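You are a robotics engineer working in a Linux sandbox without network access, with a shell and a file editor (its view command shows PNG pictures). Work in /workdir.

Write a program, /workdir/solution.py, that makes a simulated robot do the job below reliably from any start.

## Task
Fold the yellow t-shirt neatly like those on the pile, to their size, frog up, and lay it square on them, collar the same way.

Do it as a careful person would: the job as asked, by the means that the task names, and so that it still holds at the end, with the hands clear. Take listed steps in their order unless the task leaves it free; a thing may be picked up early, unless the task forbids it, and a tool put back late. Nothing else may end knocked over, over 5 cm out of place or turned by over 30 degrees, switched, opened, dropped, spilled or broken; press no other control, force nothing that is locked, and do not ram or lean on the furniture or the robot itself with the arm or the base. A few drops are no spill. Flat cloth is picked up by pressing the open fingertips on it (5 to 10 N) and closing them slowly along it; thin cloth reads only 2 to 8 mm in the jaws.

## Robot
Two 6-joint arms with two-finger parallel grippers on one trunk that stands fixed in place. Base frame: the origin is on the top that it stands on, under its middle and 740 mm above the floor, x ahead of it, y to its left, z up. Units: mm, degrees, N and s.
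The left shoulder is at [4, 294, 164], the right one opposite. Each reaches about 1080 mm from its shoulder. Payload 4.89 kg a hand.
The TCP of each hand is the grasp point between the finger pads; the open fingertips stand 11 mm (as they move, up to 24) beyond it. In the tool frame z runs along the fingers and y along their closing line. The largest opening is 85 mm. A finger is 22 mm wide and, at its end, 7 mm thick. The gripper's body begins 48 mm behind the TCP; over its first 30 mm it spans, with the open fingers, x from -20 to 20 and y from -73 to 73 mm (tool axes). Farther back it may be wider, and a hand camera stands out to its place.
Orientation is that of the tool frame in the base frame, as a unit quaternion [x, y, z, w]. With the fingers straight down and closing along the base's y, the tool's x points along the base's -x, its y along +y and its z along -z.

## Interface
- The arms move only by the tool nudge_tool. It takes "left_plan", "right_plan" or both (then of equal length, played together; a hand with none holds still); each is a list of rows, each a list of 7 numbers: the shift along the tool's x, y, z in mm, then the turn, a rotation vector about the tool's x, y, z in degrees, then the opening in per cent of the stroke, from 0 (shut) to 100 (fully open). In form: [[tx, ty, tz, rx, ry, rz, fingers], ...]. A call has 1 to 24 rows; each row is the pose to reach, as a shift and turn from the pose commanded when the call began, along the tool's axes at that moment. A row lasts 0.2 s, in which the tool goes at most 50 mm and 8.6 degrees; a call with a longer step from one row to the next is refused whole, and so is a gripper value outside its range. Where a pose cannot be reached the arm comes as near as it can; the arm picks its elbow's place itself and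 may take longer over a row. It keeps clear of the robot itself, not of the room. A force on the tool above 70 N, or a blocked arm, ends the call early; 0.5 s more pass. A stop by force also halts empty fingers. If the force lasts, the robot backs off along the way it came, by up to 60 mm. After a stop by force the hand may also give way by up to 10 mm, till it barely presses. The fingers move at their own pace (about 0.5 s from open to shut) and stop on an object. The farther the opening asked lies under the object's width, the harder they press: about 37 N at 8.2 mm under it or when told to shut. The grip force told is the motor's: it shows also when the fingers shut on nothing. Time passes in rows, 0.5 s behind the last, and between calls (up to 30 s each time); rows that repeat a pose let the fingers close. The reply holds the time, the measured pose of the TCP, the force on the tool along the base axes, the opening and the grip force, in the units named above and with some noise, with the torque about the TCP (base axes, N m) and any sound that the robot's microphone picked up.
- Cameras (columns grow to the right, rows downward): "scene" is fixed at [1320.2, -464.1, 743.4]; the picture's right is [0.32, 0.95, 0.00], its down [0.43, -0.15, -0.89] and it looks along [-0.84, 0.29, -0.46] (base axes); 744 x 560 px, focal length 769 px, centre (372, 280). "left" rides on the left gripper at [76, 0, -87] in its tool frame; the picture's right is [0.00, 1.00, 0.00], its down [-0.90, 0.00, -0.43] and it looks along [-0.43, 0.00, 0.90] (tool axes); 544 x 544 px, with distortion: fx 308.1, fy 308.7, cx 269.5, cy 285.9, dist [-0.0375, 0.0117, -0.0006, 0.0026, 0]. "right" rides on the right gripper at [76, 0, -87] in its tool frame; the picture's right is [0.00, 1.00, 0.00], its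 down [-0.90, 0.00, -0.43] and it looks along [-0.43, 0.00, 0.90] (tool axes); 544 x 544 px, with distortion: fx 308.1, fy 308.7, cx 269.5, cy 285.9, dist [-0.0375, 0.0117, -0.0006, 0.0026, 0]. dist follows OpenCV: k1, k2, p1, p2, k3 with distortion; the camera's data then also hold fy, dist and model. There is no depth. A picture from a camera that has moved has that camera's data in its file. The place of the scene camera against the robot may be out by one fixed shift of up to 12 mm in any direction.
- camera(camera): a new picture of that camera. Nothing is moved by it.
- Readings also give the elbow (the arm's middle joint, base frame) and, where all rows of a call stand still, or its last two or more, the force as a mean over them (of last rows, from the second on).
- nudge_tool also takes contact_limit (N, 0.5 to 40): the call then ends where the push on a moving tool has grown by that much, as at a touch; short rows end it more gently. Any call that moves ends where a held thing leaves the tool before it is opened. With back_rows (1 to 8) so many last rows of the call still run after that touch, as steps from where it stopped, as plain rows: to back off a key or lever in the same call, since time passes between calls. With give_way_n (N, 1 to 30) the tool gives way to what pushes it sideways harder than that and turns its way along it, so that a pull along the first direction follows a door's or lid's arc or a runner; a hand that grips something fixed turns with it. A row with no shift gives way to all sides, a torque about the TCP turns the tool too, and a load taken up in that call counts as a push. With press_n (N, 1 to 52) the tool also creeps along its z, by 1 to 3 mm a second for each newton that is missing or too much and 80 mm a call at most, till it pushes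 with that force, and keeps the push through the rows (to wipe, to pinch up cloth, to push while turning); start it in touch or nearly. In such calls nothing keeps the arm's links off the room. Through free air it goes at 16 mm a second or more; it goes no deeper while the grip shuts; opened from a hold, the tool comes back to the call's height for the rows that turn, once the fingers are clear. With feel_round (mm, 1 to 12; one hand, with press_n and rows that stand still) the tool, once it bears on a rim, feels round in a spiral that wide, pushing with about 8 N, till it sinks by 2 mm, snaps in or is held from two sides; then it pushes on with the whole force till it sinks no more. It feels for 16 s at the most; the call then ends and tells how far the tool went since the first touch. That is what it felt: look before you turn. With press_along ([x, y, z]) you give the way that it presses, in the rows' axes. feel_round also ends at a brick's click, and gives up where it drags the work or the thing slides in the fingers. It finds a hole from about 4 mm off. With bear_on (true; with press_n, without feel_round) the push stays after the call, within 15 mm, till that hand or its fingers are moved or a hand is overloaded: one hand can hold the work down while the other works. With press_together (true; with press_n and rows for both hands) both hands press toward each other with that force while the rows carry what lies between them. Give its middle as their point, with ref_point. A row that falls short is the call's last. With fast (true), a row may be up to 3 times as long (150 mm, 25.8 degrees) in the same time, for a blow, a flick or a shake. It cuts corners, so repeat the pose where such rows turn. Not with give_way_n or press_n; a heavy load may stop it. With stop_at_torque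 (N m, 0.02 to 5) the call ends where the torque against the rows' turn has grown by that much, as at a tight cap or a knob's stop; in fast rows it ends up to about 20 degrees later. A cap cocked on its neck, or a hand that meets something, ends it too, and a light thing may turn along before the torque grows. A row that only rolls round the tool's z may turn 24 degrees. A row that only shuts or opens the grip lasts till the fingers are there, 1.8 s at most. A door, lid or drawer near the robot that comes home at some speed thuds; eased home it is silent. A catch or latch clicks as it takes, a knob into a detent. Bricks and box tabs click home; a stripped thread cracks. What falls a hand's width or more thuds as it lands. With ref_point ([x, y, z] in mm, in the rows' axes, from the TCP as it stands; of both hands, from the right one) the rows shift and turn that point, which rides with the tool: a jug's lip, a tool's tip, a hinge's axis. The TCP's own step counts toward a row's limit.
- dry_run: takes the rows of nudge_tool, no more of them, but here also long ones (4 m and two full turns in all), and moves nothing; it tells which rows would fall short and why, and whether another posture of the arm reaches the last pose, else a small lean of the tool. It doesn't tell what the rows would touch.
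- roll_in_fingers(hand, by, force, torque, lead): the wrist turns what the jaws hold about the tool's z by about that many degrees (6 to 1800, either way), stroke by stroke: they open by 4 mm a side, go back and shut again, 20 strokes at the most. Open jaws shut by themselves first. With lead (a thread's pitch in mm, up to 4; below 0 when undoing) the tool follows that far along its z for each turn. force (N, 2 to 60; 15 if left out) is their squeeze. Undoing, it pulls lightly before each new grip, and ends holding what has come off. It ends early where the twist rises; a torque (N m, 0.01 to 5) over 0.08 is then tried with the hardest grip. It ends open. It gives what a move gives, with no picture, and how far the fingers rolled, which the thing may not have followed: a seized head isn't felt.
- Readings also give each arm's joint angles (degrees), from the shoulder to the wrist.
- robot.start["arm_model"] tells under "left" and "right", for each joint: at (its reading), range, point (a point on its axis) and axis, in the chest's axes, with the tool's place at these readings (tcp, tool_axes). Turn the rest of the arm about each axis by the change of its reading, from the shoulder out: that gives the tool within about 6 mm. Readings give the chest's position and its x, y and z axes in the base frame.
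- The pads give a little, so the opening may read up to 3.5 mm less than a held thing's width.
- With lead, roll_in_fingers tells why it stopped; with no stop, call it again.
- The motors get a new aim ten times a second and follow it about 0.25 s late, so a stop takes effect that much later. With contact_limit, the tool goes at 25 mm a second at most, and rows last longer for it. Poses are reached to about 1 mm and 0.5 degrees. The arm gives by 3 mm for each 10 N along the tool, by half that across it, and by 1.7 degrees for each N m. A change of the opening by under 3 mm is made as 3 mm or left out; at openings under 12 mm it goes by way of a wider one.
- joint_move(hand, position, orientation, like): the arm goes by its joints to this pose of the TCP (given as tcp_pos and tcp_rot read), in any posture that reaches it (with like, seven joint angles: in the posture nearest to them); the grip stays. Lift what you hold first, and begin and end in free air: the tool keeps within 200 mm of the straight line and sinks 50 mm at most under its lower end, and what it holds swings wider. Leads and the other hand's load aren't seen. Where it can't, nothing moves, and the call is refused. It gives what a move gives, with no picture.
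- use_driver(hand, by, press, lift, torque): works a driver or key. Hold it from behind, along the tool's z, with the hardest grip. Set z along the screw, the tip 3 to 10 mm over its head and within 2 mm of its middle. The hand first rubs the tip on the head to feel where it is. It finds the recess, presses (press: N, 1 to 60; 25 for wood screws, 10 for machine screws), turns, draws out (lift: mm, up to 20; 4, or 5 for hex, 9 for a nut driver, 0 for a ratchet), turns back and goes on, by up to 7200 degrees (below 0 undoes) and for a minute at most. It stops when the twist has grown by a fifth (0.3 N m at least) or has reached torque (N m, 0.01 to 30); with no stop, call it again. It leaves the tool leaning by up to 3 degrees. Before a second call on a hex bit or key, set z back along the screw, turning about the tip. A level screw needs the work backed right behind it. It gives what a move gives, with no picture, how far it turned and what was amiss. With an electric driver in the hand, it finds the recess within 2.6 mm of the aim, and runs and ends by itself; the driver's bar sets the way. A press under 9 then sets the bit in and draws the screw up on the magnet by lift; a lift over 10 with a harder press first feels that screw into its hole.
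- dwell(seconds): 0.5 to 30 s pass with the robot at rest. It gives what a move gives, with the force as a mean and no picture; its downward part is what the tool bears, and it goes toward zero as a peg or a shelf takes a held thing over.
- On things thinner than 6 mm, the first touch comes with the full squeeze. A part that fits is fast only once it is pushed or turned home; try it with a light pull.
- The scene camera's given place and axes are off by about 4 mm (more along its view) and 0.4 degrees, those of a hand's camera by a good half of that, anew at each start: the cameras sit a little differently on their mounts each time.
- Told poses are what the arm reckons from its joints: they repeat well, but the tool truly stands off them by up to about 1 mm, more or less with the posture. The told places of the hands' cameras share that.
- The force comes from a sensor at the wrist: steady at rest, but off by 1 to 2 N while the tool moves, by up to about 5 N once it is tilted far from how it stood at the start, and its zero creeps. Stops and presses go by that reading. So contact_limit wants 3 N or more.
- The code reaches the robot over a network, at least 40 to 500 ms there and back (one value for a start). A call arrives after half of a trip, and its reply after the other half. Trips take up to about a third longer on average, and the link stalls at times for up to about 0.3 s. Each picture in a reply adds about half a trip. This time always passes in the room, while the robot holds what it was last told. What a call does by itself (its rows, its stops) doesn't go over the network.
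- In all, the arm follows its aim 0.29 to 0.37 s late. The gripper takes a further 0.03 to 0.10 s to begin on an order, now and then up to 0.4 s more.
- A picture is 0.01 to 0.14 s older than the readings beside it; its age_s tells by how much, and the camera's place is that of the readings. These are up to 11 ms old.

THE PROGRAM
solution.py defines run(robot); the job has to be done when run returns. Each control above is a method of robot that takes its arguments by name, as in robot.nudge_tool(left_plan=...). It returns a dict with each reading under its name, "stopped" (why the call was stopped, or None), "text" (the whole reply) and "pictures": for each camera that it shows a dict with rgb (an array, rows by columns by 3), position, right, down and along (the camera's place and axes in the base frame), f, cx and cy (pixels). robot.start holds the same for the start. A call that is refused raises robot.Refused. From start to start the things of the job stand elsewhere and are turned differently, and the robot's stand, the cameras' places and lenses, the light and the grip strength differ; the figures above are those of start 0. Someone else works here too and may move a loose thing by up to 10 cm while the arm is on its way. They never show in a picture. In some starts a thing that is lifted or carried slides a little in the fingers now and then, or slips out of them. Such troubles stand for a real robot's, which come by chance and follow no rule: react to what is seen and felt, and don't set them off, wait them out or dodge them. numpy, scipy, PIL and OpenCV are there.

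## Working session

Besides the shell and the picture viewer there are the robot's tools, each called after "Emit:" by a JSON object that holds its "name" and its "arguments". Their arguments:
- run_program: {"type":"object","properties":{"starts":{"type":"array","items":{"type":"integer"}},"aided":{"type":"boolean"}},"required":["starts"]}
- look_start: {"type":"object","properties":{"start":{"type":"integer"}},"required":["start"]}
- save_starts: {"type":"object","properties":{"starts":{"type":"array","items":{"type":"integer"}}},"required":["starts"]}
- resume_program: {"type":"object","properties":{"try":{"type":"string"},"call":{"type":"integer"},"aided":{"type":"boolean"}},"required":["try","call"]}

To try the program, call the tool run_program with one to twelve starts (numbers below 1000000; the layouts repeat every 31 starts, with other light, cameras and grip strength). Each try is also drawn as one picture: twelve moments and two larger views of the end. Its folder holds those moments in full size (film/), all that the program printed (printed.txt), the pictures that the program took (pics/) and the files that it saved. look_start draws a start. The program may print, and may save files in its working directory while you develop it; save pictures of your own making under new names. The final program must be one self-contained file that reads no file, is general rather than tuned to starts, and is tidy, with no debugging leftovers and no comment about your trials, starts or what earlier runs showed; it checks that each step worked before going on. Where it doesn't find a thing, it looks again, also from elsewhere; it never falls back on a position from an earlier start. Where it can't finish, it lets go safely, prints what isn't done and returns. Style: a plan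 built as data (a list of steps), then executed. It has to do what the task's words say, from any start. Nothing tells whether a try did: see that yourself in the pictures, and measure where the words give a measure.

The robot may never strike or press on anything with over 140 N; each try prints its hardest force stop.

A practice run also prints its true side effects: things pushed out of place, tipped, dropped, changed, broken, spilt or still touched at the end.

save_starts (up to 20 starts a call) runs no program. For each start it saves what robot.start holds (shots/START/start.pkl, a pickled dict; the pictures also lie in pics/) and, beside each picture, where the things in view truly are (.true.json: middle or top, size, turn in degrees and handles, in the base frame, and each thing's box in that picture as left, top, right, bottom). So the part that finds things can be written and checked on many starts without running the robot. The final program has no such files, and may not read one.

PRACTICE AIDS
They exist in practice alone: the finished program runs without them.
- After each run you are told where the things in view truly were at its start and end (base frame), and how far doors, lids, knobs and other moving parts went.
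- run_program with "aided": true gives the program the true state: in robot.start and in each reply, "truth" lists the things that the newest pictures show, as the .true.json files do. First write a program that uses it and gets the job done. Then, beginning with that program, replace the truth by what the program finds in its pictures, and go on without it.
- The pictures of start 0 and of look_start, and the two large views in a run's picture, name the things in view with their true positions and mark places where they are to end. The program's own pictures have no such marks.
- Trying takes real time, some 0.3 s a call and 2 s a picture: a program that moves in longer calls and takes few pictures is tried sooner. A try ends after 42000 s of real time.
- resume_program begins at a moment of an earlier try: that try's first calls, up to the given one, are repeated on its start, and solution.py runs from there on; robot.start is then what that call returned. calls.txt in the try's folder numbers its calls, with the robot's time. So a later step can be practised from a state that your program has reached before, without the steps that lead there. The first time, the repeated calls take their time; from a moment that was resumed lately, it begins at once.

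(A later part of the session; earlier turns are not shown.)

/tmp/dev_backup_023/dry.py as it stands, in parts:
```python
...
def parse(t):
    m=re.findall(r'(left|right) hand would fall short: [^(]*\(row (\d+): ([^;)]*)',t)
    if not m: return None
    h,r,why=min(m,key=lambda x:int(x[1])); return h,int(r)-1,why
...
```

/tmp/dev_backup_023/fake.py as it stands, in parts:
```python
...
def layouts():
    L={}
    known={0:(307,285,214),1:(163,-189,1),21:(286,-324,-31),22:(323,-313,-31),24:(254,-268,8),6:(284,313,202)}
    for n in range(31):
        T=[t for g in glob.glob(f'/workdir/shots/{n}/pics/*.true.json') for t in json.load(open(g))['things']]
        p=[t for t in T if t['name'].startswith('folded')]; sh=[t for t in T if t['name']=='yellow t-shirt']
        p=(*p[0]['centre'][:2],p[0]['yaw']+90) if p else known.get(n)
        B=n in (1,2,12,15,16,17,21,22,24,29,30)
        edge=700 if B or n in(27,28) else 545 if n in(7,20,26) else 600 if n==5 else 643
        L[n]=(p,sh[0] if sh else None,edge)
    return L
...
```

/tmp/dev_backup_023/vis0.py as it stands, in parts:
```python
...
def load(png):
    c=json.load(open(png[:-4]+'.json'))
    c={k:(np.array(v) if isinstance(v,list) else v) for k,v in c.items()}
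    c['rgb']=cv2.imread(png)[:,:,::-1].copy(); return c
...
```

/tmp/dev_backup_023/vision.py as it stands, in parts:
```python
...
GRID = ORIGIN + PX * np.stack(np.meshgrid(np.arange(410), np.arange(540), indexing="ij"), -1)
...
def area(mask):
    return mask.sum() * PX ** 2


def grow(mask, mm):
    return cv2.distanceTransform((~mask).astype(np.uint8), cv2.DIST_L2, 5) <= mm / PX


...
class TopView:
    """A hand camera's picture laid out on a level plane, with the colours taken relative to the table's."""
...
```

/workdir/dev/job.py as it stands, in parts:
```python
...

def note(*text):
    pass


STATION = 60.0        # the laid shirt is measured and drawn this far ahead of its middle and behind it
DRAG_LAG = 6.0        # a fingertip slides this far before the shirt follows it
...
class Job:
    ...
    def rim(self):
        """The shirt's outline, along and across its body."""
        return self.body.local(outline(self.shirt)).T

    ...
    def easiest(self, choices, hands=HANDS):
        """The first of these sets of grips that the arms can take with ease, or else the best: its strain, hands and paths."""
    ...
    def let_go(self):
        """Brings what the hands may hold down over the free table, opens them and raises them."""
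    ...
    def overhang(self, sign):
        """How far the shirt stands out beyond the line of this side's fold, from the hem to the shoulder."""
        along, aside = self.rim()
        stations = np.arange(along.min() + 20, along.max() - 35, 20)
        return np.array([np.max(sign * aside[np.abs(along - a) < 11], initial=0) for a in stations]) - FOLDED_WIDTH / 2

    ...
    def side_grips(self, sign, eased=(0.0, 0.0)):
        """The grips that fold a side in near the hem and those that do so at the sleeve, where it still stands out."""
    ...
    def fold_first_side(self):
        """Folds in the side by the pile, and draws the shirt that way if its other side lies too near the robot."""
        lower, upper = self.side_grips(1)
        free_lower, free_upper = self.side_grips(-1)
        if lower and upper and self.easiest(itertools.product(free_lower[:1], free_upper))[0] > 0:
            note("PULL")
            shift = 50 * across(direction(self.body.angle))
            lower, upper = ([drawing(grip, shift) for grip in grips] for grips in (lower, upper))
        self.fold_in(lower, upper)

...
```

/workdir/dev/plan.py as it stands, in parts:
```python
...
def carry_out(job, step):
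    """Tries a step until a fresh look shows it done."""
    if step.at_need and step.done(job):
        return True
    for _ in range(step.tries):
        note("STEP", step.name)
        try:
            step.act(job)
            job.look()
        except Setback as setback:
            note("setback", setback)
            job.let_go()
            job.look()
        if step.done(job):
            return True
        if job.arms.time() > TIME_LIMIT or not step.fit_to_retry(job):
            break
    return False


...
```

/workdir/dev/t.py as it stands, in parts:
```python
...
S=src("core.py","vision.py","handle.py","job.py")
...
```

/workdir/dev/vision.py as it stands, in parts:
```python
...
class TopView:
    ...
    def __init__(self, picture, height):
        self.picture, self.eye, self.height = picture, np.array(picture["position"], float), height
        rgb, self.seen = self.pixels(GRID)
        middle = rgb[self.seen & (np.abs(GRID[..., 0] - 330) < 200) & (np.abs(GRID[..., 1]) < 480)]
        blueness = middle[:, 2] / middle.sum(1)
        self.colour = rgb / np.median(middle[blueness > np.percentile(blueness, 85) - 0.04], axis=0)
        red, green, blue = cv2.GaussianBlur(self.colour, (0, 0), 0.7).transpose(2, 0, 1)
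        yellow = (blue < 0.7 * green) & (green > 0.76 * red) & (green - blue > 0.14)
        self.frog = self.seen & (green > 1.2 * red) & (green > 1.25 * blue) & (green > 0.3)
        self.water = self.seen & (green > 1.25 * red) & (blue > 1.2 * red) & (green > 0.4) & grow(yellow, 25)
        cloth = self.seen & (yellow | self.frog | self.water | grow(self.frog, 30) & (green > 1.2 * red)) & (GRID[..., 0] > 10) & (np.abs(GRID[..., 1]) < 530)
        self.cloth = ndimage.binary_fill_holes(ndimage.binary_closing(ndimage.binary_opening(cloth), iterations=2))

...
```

```bash
cd /workdir && sed -i 's/known={0:(307,285,214),/known={26:(333,172,202.5),20:(270,254,197),2:(314,-332,-17),17:(274,-218,12),30:(278,-316,21),0:(307,285,214),/' dev/fake.py && python3 dev/t.py -v 26 20 2 17 30 13 2>&1 | cut -c1-1500; grep -n -E "STEP|take|profile|pinch|setback" runs/022_start164/log.txt | sed -n 1,60p | cut -c1-220
```

```text
2 [ 314 -332  -17] 700 t=225 | one r10 near | ends r17 | sleeves r28 ->180 | hem r13 ->180 | SIDES [408.  40.] 180 r15 r9 |  r15 | half r18 | pile r3 | uncurl r6 r6 | drag r3 r51 FAR r20 FAR | drag r8 r8 | drag r-1 
     l:table 110 @1/4 [ 251. -276.   56. -107.    0.    9.    9.]
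     r:wallE 12 @0/4 [ 241. -388.  116.   73.    0.   18.    0.]
     gap -1 balls 16,1 @0 [ 251. -276.  116. -107.    0.    9.    9.] [ 241. -388.  116.   73.    0.   18.    0.]
 r18 FAR r19 FAR | off r29 FAR | 
13 [428. 215. 212.] 643 t=221 | one r10 near | ends r15 | sleeves r9 ->-5 | hem r12 ->-5 | SIDES [ 422. -100.] -5 r15 r7 |  r15 | half r11 | pile r15 | uncurl r13 r13 | drag r11 r11 | drag r11 r11 | drag r13 r13 | off r14 FAR | 
17 [ 274 -218   12] 700 t=223 | one r10 near | ends r10 | sleeves r15 ->170 | hem r12 ->-165 | SIDES [428.  89.] -165 r14 r8 |  r14 | half r14 | pile r0 | uncurl r10 r10 | drag r13 r13 | drag r10 r10 | drag r9 r9 | off r11 FAR | 
20 [268. 255. 196.] 545 t=235 | one r10 near | ends r12 | sleeves r7 ROOM -5 {} {'left': array([ 65., 167., 360., 105.]), 'right': array([  75., -247.,  360.,   94.])}
     l:wallE 10 @29/30 [ 65. 167. 360. 105.   0.  36.  18.]
     r:wallE -5 @15/30 [  35. -160.  312.   29.    0.   36.   -0.]
     gap 14 balls 5,19 @1 [ 503. -248.   76.  -29.    0.    0.    0.] [199.  34.  76. -40.   0.  10.  -4.]
 ->0 | hem r10 ->-0 | SIDES [342. -40.] -0 r12 r14 L15 |  r12 | half r11 | pile r4 | uncurl r10 r10 | drag r16 r16 | drag r13 r13 | drag r14 r14 | off r10 FAR | 
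26 [330. 169. 203.] 545 t=231 | one r10 near | ends r11 | sleeves r9 ->-10 | hem r9 L30 choice strain 10 r5 L30 choice strain 10 r9 L30 choice strain 10 ->-10 | SIDES [ 322. -130.] -10 r-23 
     l:table 15 @5/15 [ 413. -128.   12.  -10.    0.   10.   48.]
     r:self -23 @0/15 [ 119. -224.   65.  170.   32.    4.   -6.]
     gap 0 balls 10,19 @1 [ 373. -358.    5.  -10.   32.    4.   -6.] [ 119. -224.    5.  170.   32.   24.   -9.]
 PULL r8 |  r-4 
     l:table 15 @5/15 [421. -85.  12. -10.   0.  10.  48.]
     r:span -4 @1/15 [ 125. -179.    5.  -10.   32.   19.   -8.]
     gap 20 balls 10,19 @1 [ 381. -313.    5.  -10.   32.    4.   -6.] [ 125. -179.    5.  -10.   32.   19.   -8.]
 L20 choice strain 1 r0 L20 | half r9 | pile r10 | uncurl r17 r17 | drag r12 r12 | drag r12 r12 | drag r11 r11 | off r8 FAR | 
30 [ 278 -316   21] 700 t=240 | one r10 near | ends r12 | sleeves r17 ->175 | hem r8 ->175 | SIDES [408.  60.] 175 r15 r9 |  r15 | half r10 | pile r-9 
     l:span 45 @1/19 [245. 140.   6. -95.  69.  -6.   1.]
     r:wallE 7 @15/19 [ 333. -365.   57.  111.    0.   27.    0.]
     gap -1 balls 21,1 @12 [ 133. -301.  209.  -69.    0.    9.    9.] [ 179. -425.  209.  111.    0.   45.   45.]
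 choice strain 6 r-13 
     l:span 45 @1/19 [245. 140.   6. -95.  69.  -6.   1.]
     r:wallE 9 @15/19 [ 344. -361.   57.  111.    0.   27.    0.]
     gap -3 balls 9,10 @12 [ 143. -297.  209.  -69.    0.    0.    0.] [ 189. -421.  209.  111.    0.   36.   36.]
 choice strain 10 r-9 
     l:span 45 @1/19 [245. 140.   6. -95.  69.  -6.   1.]
     r:wallE 7 @15/19 [ 333. -365.   57.  111.    0.   27.    0.]
     gap -1 balls 21,1 @12 [ 133. -301.  209.  -69.    0.    9.    9.] [ 179. -425.  209.  111.    0.   45.   45.]
 choice strain 6 r-3 
     l:span 45 @1/19 [245. 140.   6. -95.  69.  -6.   1.]
     r:wallE 12 @15/19 [ 357. -356.   57.  111.    0.   27.    0.]
     gap 8 balls 21,1 @12 [ 156. -292.  209.  -69.    0.    0.    9.] [ 202. -416.  209.  111.    0.   36.   36.]
 ROOM -3 {} {'left': array([ 387., -203.,  122.,  -69.]), 'right': array([ 434., -327.,  122.,  111.])}
     l:span 60 @0/56 [252. 140.  27. -95.   0.  -3.   3.]
     r:wallE 12 @46/56 [ 357. -356.   57.  111.    0.   27.    0.]
     gap 7 balls 19,10 @27 [ 172. -251.  244.  -72.    0.    0.    3.] [ 212. -376.  244.  108.    0.   30.   10.]
 | uncurl r13 r13 | drag r7 r7 | drag r4 r15 FAR r12 FAR | drag r8 r8 ROOM -3 {'most': 21} {'right': array([ 349., -316.,  396.,    0.]), 'left': array([491., 150., 541.,   0.])}
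     r:wallE 11 @18/30 [ 349. -316.  396.    0.   85.   -4.  -16.]
     l:reach 3 @7/30 [ 232. -387.  126.  111.    0.   61.    9.]
     gap -3 balls 17,20 @18 [ 324. -196.  273.   72.   30.   36.    0.] [ 349. -316.  396.    0.   85.   -4.  -16.]
 | off r42 FAR | 
2:STEP find the pile
14:STEP spread the shirt face down
17:take 1 strain 0 {'right': (array([269. , -58.7]), -25)}
39:STEP spread the shirt face down
43:take 1 strain 0 {'right': (array([ 408.8, -422.7]), -82), 'left': (array([494.2, -41.9]), 84)}
74:STEP spread the shirt face down
78:take 1 strain 0 {'left': (array([300.5, -71.2]), -34), 'right': (array([ 594.2, -337.9]), -29)}
109:STEP spread the shirt face down
113:take 1 strain 0 {'left': (array([276.6, -45.3]), -61), 'right': (array([ 247.1, -326.1]), 40)}
141:STEP fold in the first side
142:take 1 strain 0 {'right': (array([261.6,  -2.2]), -7), 'left': (array([538.7,  -7.6]), -7)}
163:profile [1] [-5. -5. -7. -5. -3. -2. -1.  1.  1.  2.  2.  2.  1.  1.  2.  2.  2.  2.  1.  1.]
164:STEP fold in the second side
165:take 2 strain 0 {'left': (array([ 495.3, -345.8]), -7)}
187:profile [1, -1] [-10. -10. -11.  -9.  -8.  -7.  -5.  -4.  -2.  -2.  -2.  -2.  -2.  -2.  -2.  -2.  -2.  -3.  -4.  59.  56.  48.  39.  28.  20.   9.   9.   8.   5.   5.   4.   4.   3.   3.   3.   2.   1.   1.]
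188:STEP fold in the second side
189:take 1 strain 0 {'right': (array([ 227.9, -252. ]), -7)}
208:profile [1, -1] [-10. -10. -10.  -9.  -7.  -6.  -6.  -3.  -2.  -1.  -1.  -1.  -2.  -2.  -2.  -2.  -2.  -2.  -3.  -4.   1.   4.   6.   9.  10.  10.  10.  10.  11.  12.   9.   8.   6.   5.   5.   4.   2.   1.   1.
210:STEP fold the hem up to the shoulders
212:take 1 strain 0 {'left': (array([243.5, -69.6]), -97), 'right': (array([ 221.7, -199.8]), 83)}
237:STEP turn the shirt over onto the pile
239:take 1 strain 0 {'left': (array([ 598. , -114.9]), -97), 'right': (array([ 578.2, -245.4]), 83)}
274:STEP spread the shirt face down
277:take 1 strain 0 {'left': (array([462.1, 150.1]), -45)}
299:STEP spread the shirt face down
303:take 1 strain 0 {'right': (array([ 410.5, -422.4]), -77), 'left': (array([395.9, -95.6]), 83)}
334:STEP spread the shirt face down
338:take 1 strain 0 {'left': (array([590.2,  71.1]), -29), 'right': (array([424. , -57.9]), -37)}
370:STEP spread the shirt face down
374:take 1 strain 0 {'right': (array([ 567. , -320.4]), -47), 'left': (array([598.3, -82.7]), 53)}
398:STEP spread the shirt face down
402:take 1 strain 0 {'left': (array([220.7,  -6.1]), -81), 'right': (array([ 213.9, -248.8]), 33)}
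434:STEP spread the shirt face down
438:take 1 strain 0 {'right': (array([ 545.5, -329.9]), -49), 'left': (array([606.1, -74. ]), 30)}
462:STEP spread the shirt face down
466:take 1 strain 0 {'left': (array([228.6, -14.1]), -50), 'right': (array([ 198.2, -256. ]), 4)}
498:STEP spread the shirt face down
502:take 1 strain 0 {'left': (array([249.7,  -4.7]), -78), 'right': (array([ 211.3, -249. ]), 27)}
534:STEP spread the shirt face down
538:take 1 strain 0 {'right': (array([ 552.5, -312.8]), -44), 'left': (array([601.2, -60.1]), 22)}
562:STEP spread the shirt face down
565:take 1 strain 0 {'right': (array([ 208.9, -270.7]), 31)}
587:STEP spread the shirt face down
```

```bash
cd /workdir && grep -n -E "STEP|take|profile|setback|flat\?|FAILED" runs/023_start193/log.txt | sed -n 1,40p | cut -c1-220; echo; grep -n -E "STEP|take|profile|setback|flat\?|FAILED|place" runs/023_start212/log.txt | sed -n 1,70p | cut -c1-220
```

```text
2:STEP find the pile
14:STEP spread the shirt face down
17:take 1 strain 0 {'right': (array([212.7, -49.7]), -61)}
39:STEP spread the shirt face down
43:take 1 strain 0 {'right': (array([ 336.2, -361.6]), 54), 'left': (array([431.8, -22.3]), 66)}
74:STEP spread the shirt face down
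78:take 1 strain 0 {'left': (array([222.4, -19.4]), -35), 'right': (array([ 527.7, -295.5]), -26)}
109:STEP spread the shirt face down
113:take 1 strain 0 {'left': (array([135.7,  16.1]), -35), 'right': (array([ 165.1, -250.9]), 49)}
140:flat? Box(middle=array([342.4, -76.6]), angle=np.float64(0.255308478210334), length=np.float64(435.4827547126607), width=np.float64(307.1940695582194)) off 2.7 sleeves -232.7404552977878 199.1436807189771
141:STEP fold in the first side
142:take 1 strain 0 {'left': (array([148. ,  45.8]), 0), 'right': (array([439.1,  90.2]), 0)}
163:profile [1] [-3. -5. -3. -3. -3. -1. -1. -1. -0. -0. -0. -0.  0.  0.  0.  0.  0.  1.  1. -1.]
164:STEP fold in the second side
165:take 1 strain 0 {'right': (array([ 152.1, -199.3]), 180), 'left': (array([ 432.1, -280.8]), 0)}
195:profile [1, -1] [-7. -7. -7. -5. -5. -3. -3. -3. -2. -2. -2. -2. -2. -2. -2. -2. -2. -3. -3. -3. -5. -5. -3. -3.  1.  3.  3.  5.  5.  4.  4.  4.  2.  2.  4.  4.  2.  2.  1. -1.]
196:STEP fold the hem up to the shoulders
198:take 3 strain 0 {'left': (array([144.5,  -9. ]), -90), 'right': (array([ 158.7, -150. ]), 90)}
223:STEP turn the shirt over onto the pile
225:take 2 strain 0 {'left': (array([509.1, -16.6]), -90), 'right': (array([ 495.3, -148.6]), 90)}
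257:STEP spread the shirt face down
260:take 1 strain 0 {'right': (array([216.5, 176.6]), 135)}
282:STEP spread the shirt face down
285:take 1 strain 0 {'right': (array([444.5, -75.6]), 77)}
307:STEP spread the shirt face down
311:take 1 strain 0 {'right': (array([ 349.8, -306. ]), 56), 'left': (array([361.1,  96. ]), -87)}
342:STEP spread the shirt face down
346:take 1 strain 0 {'right': (array([ 267.3, -164.4]), 15), 'left': (array([485.9, 121.4]), 44)}
377:STEP spread the shirt face down
382:take 2 strain 0 {'right': (array([ 177.8, -222.4]), 35), 'left': (array([ 451.9, -245.7]), -34)}
406:STEP spread the shirt face down
410:take 1 strain 0 {'right': (array([491.6,  29.9]), 49), 'left': (array([223.8,   7.4]), -9)}
426:setback the arms have no room for a move
438:STEP spread the shirt face down
442:take 1 strain 0 {'right': (array([323.3,  65.4]), -50)}
464:STEP spread the shirt face down
468:take 1 strain 0 {'right': (array([ 358.6, -366. ]), 88), 'left': (array([371.1,  42.5]), 78)}
499:STEP spread the shirt face down
503:take 1 strain 0 {'right': (array([213.3, -34.6]), -29), 'left': (array([ 523.6, -295.6]), -22)}
540:STEP spread the shirt face down

2:STEP find the pile
14:STEP spread the shirt face down
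16:place [ 400. -230.] -85.0
17:take 1 strain 0 {'right': (array([188.2,  -1.7]), -36)}
39:STEP spread the shirt face down
42:place [ 340. -130.] 0.0
43:take 1 strain 0 {'right': (array([ 418.9, -455.9]), -123), 'left': (array([443.5, -89.5]), 82)}
74:STEP spread the shirt face down
77:place [ 325. -130.] -10.0
78:take 1 strain 0 {'left': (array([206.6, -69.2]), -34), 'right': (array([ 525.9, -330.8]), -29)}
109:STEP spread the shirt face down
112:place [ 325. -130.] -10.0
113:place [ 360. -180.] 95.0
114:place [350. -20.] -85.0
115:take 3 strain 10 {'left': (array([146.7,  -2.1]), -50), 'right': (array([ 129.1, -264.2]), 33)}
142:flat? Box(middle=array([ 320.9, -133.4]), angle=np.float64(-8.771606909121966), length=np.float64(426.51148824774634), width=np.float64(315.3826851982422)) off 2.9 sleeves -184.86307007144381 211.72551177717062
143:STEP fold in the first side
144:take 1 strain 0 {'right': (array([153.1,  18.2]), -9), 'left': (array([438.3,  17.9]), -9)}
168:profile [1] [22. 21. 19. 16. 16. 13.  9.  6.  5.  2.  0.  0. -1. -2. -3. -4. -3. -4. -5. -6.]
169:STEP fold in the second side
170:take 3 strain 0 {'left': (array([ 385.5, -302.8]), -9)}
189:profile [1, -1] [ 19.  18.  16.  13.  11.  10.   3.   0.  -2.  -5.  -6.  -7.  -9. -10. -11. -12. -13. -14. -16. -19.  63.  62.  57.  50.  42.  35.  26.  16.  12.  10.   9.   8.   7.   6.   6.   6.   6.   6.   6.
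191:STEP fold in the second side
192:take 3 strain 0 {'right': (array([ 184.9, -222.1]), 171)}
217:profile [1, -1] [  6.   5.   4.   2.   2.  -0.  -4.  -7.  -7. -10. -11. -11. -12. -14. -15. -15. -15. -16. -17. -20.  12.  52.  59.  59.  25.   5.   9.  12.  13.  13.  13.  13.  13.  11.  10.  10.   9.   7.   7.
219:STEP fold in the second side
220:take 4 strain 2 {'right': (array([ 202.3, -187.5]), -9)}
242:profile [1, -1] [  8.   6.   5.   3.   3.   1.  -4.  -6.  -7. -10. -11. -11. -12. -14. -15. -15. -16. -16. -18. -20.  69.  74.  70.  65.  58.  46.  41.  33.  20.  18.  15.  13.  11.  11.  10.  10.   9.   8.   8.
244:FAILED fold in the second side 205.0
245:STEP spread the shirt face down
247:place [ 400. -230.] -85.0
248:take 1 strain 0 {'right': (array([ 519.6, -123.2]), 15)}
271:STEP spread the shirt face down
274:place [ 340. -130.] 0.0
275:take 2 strain 5 {'right': (array([ 118.1, -247. ]), 43), 'left': (array([ 521.1, -122.7]), 15)}
306:STEP spread the shirt face down
309:place [ 325. -130.] -10.0
310:place [ 340. -180.] 100.0
311:take 2 strain 0 {'right': (array([ 237.4, -223.3]), 14), 'left': (array([ 486.8, -333.1]), -23)}
338:STEP spread the shirt face down
341:place [ 325. -130.] -10.0
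342:take 1 strain 0 {'left': (array([ 241.6, -408.2]), 56), 'right': (array([ 508.1, -362.6]), -1)}
369:flat? Box(middle=array([ 311.7, -139.4]), angle=np.float64(-12.65532447221015), length=np.float64(431.92688136929166), width=np.float64(306.3208705317956)) off 5.0 sleeves -196.9529456194928 205.2156628005562
370:STEP fold in the first side
371:take 1 strain 0 {'right': (array([149.5,  22.6]), -13), 'left': (array([442.1,  10.6]), -13)}
395:profile [1] [13. 11.  9.  5.  5.  5.  4.  3.  2.  1. -0. -2. -2. -3. -3. -3. -3. -3. -4. -4.]
396:STEP fold in the second side
397:take 2 strain 0 {'left': (array([ 367.6, -318.1]), -13)}
416:profile [1, -1] [ 11.  10.   7.   2.   1.   2.   0.  -1.  -3.  -3.  -5.  -6.  -7.  -7.  -7.  -8.  -9. -10. -11. -13.  68.  63.  54.  46.  39.  30.  22.  15.  13.  12.  12.  11.   9.   7.   6.   6.   6.   5.   2.
418:STEP fold in the second side
419:take 4 strain 5 {'right': (array([ 167.4, -214.3]), 167)}
444:profile [1, -1] [  9.   6.   3.  -0.  -4.  -3.  -4.  -6.  -7.  -7.  -9.  -9. -10. -10. -10. -10. -11. -12. -12. -13.  47.  66.  63.  42.  23.  12.  12.  13.  13.  13.  13.  12.  11.   9.   8.   8.   8.   7.   5.
446:STEP fold in the second side
447:take 4 strain 5 {'right': (array([ 152.4, -205.7]), 167)}
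472:profile [1, -1] [  1.  -1.  -3.  -6.  -6.  -5.  -5.  -6.  -7.  -7.  -8.  -9. -10. -10. -10. -10. -10. -11. -12. -13.  35.  55.  56.  40.  13.  12.  13.  14.  14.  13.  13.  13.  12.   9.   9.   8.   8.   7.   5.
474:FAILED fold in the second side 414.3
475:STEP spread the shirt face down
477:place [ 400. -230.] -85.0
478:take 1 strain 0 {'right': (array([ 517.7, -135.7]), 6)}
500:STEP spread the shirt face down
503:place [ 340. -130.] 0.0
504:take 1 strain 0 {'right': (array([ 415.1, -395.1]), -72), 'left': (array([317.1, -10.3]), -52)}
535:STEP spread the shirt face down
538:place [ 325. -130.] -10.0
539:place [ 360. -190.] 95.0
540:take 1 strain 0 {'right': (array([ 302. , -149.9]), 0), 'left': (array([501.7,  76.4]), 77)}
574:STEP spread the shirt face down
```

```bash
cd /workdir && python3 - <<'EOF'
s=open('dev/job.py').read()
old='''        free_lower, free_upper = self.side_grips(-1)
        if lower and upper and self.easiest(itertools.product(free_lower[:1], free_upper))[0] > 0:
'''
new='''        free_corner = self.side_grips(-1)[0][:1]
        if lower and upper and free_corner and self.easiest([free_corner])[0] > 0:
'''
assert old in s
open('dev/job.py','w').write(s.replace(old,new))
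EOF
python3 dev/t.py 26 7 9 20 23 14 2>&1 | sed 's/.*SIDES/SIDES/; s/| half.*//'
for r in 023_start203 023_start206 023_start216 023_start187 023_start193 023_start191; do echo == $r; python3 dev/smoke.py $r core.py vision.py handle.py job.py plan.py devwrap.py main_plain.py 2>&1 | grep -v '^PIC' | tail -4; grep -E "^(STEP|FAILED|SUCCESS|moved|bare|rough|offsets|halved|setback|PULL)" /tmp/log.txt | cut -c1-170 | tail -14; done
```

```text
SIDES [337. -80.] -0 r2 L25 choice strain 5 PULL r9 ROOM -1 {'most': 21} {'right': array([ 491., -150.,  541.,    0.]), 'left': array([341., 270., 396.,   0.])} |  r10 
SIDES [ 422. -160.] -10 r8 L25 choice strain 5 PULL r10 |  r13 
SIDES [ 427. -120.] -5 r10 r9 |  r10 
SIDES [342. -40.] -0 r6 L15 r14 L15 |  r12 
SIDES [427. -90.] -0 r16 r16 |  r9 
SIDES [ 322. -130.] -10 r-18 L35 choice strain 30 PULL r8 |  r-4 L20 choice strain 1 r0 L20 
== 023_start203
The shirt lies folded on the pile.
cpu 28.127817857
offsets [-19.  -0. -17.]
rough 0.033 0.036
bare 2.9633505528370474
rough 0.032 0.037
offsets [-22.  -0. -19.]
rough 0.032 0.037
offsets [-22.  -0. -19.]
STEP smooth and square it on the pile
offsets [-22.  -0. -19.]
rough 0.032 0.037
bare 11.671160011575793
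rough 0.031 0.037
offsets [-15.  -2.  -2.]
SUCCESS 184.3
== 023_start206
The shirt lies folded on the pile.
cpu 23.341397708000002
STEP spread the shirt face down
STEP spread the shirt face down
STEP spread the shirt face down
STEP spread the shirt face down
STEP fold in the first side
moved 6.672242956032306
STEP fold in the second side
STEP fold the hem up to the shoulders
halved -34.276102390144715 210.08440167200465 [204. 204. 206. 206. 204. 204. 206. 206. 204. 196.] 0.032 Box(middle=array([428.6, -37.4]), angle=-2.436653137207051, length
STEP turn the shirt over onto the pile
bare -5.2333246519429055
rough 0.042 0.037
offsets [-2.  7. -9.]
SUCCESS 181.49999999999997
== 023_start216
The shirt lies folded on the pile.
cpu 46.847277902
STEP fold in the first side
moved 5.492343254182117
STEP fold in the second side
STEP fold the hem up to the shoulders
halved -16.51517822944028 214.9575208156041 [187. 188. 188. 190. 191. 190. 189. 188. 191.] 0.014 Box(middle=array([320.4,  59.6]), angle=171.11934661865234, length=np.flo
STEP turn the shirt over onto the pile
bare -3.2295642623505922
STEP smooth and square it on the pile
offsets [-17.  15.  -3.]
rough 0.030 0.027
bare 1.0409478602068134
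rough 0.032 0.033
offsets [-5.  1. -2.]
SUCCESS 212.60000000000005
== 023_start187
  File "/workdir/dev/smoke.py", line 12, in camera
    g=seq.pop(0); print('PIC',camera,g); assert camera in g
                                                ^^^^^^^^^^^
AssertionError
STEP find the pile
STEP spread the shirt face down
STEP spread the shirt face down
STEP spread the shirt face down
STEP spread the shirt face down
STEP spread the shirt face down
STEP fold in the first side
moved 2.756068642318894
STEP fold in the second side
STEP fold the hem up to the shoulders
halved -4.920397147486716 220.9092338551131 [199. 203. 205. 207. 208. 209. 211. 212. 211.] 0.012 Box(middle=array([311.4,  74. ]), angle=177.85240936279297, length=np.flo
FAILED fold the hem up to the shoulders 159.99999999999997
STEP spread the shirt face down
== 023_start193
Not done: fold in the first side; fold in the second side; fold the hem up to the shoulders; turn the shirt over onto the pile; smooth and square it on the pile.
cpu 95.83745840499999
moved 1.480813569267184
FAILED fold in the first side 499.39999999999964
STEP spread the shirt face down
STEP spread the shirt face down
STEP fold in the first side
PULL
moved 1.480813569267184
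STEP fold in the first side
PULL
moved 1.480813569267184
STEP fold in the first side
PULL
moved 1.480813569267184
FAILED fold in the first side 590.4999999999997
== 023_start191
The shirt lies folded on the pile.
cpu 26.550009919
offsets [ -7.   0. -13.]
rough 0.031 0.027
bare 2.0336269233010658
rough 0.032 0.027
offsets [ -5.  -0. -13.]
rough 0.032 0.027
offsets [ -5.  -0. -13.]
STEP smooth and square it on the pile
offsets [ -5.  -0. -13.]
rough 0.032 0.027
bare -0.03271214841151954
rough 0.031 0.027
offsets [-3. -2.  0.]
SUCCESS 185.69999999999993
```

```bash
cd /workdir && sed -i 's/self.easiest(\[free_corner\])\[0\] > 0:/self.easiest([free_corner])[0] > 8:/' dev/job.py && for r in 023_start193 023_start212 023_start190 023_start189; do echo == $r; python3 dev/smoke.py $r core.py vision.py handle.py job.py plan.py devwrap.py main_plain.py 2>&1 | grep -v '^PIC' | tail -2; grep -E "^(STEP|FAILED|SUCCESS|moved|bare|rough|offsets|halved|setback|PULL|choice strain [1-9])" /tmp/log.txt | cut -c1-170 | head -24; done
```

```text
== 023_start193
Not done: fold in the first side; fold in the second side; fold the hem up to the shoulders; turn the shirt over onto the pile; smooth and square it on the pile.
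cpu 92.31580147
STEP find the pile
STEP spread the shirt face down
STEP spread the shirt face down
STEP spread the shirt face down
STEP spread the shirt face down
STEP fold in the first side
moved 7.662792981955789
STEP fold in the second side
STEP fold the hem up to the shoulders
choice strain 5
choice strain 4
halved -27.937105417334394 211.30990773620496 [192. 190. 184. 186. 186. 188. 188. 186. 182. 180.] 0.018 Box(middle=array([432.2, -82.1]), angle=-1.1457595825195193, lengt
STEP turn the shirt over onto the pile
choice strain 3
bare -3.431940397299627
rough 0.135 0.069
STEP smooth and square it on the pile
offsets [ 1. -3.  1.]
rough 0.135 0.069
bare 2.15242362427764
FAILED smooth and square it on the pile 179.29999999999993
STEP spread the shirt face down
STEP spread the shirt face down
STEP spread the shirt face down
== 023_start212
Not done: spread the shirt face down; fold in the first side; fold in the second side; fold the hem up to the shoulders; turn the shirt over onto the pile; smooth and square it on the pile.
cpu 136.403435029
STEP find the pile
STEP spread the shirt face down
STEP spread the shirt face down
STEP spread the shirt face down
STEP spread the shirt face down
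choice strain 10
choice strain 10
choice strain 10
STEP fold in the first side
choice strain 29
PULL
moved 14.56902988244704
STEP fold in the second side
choice strain 27
choice strain 15
choice strain 14
STEP fold in the second side
choice strain 19
choice strain 5
STEP fold in the second side
choice strain 22
choice strain 5
FAILED fold in the second side 158.19999999999996
STEP spread the shirt face down
== 023_start190
                                                ^^^^^^^^^^^
AssertionError
STEP find the pile
STEP spread the shirt face down
STEP spread the shirt face down
STEP spread the shirt face down
STEP spread the shirt face down
STEP fold in the first side
moved 7.358050649007026
STEP fold in the second side
STEP fold the hem up to the shoulders
halved -24.339112815321794 213.81602013609495 [188. 188. 186. 182. 182. 178. 178. 176. 176. 176.] 0.041 Box(middle=array([503.,  -6.]), angle=1.8318679906315083e-15, leng
FAILED fold the hem up to the shoulders 133.1
STEP spread the shirt face down
== 023_start189
The shirt lies folded on the pile.
cpu 23.83084485
STEP find the pile
STEP spread the shirt face down
STEP spread the shirt face down
STEP spread the shirt face down
STEP spread the shirt face down
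STEP fold in the first side
moved 7.137842274983626
STEP fold in the second side
STEP fold the hem up to the shoulders
halved -18.831712914235403 214.18953524709679 [181. 179. 179. 177. 174. 174. 173. 174. 172. 171.] 0.031 Box(middle=array([521.1, -34.3]), angle=6.78897476196289, length=n
STEP turn the shirt over onto the pile
bare 2.4932059515179184
rough 0.034 0.037
offsets [-8.  4. 14.]
STEP smooth and square it on the pile
offsets [-8.  4. 14.]
rough 0.034 0.037
bare 2.4750362427778234
rough 0.030 0.035
offsets [-6.  3. 13.]
rough 0.030 0.035
offsets [-6.  3. 13.]
STEP smooth and square it on the pile
offsets [-6.  3. 13.]
```

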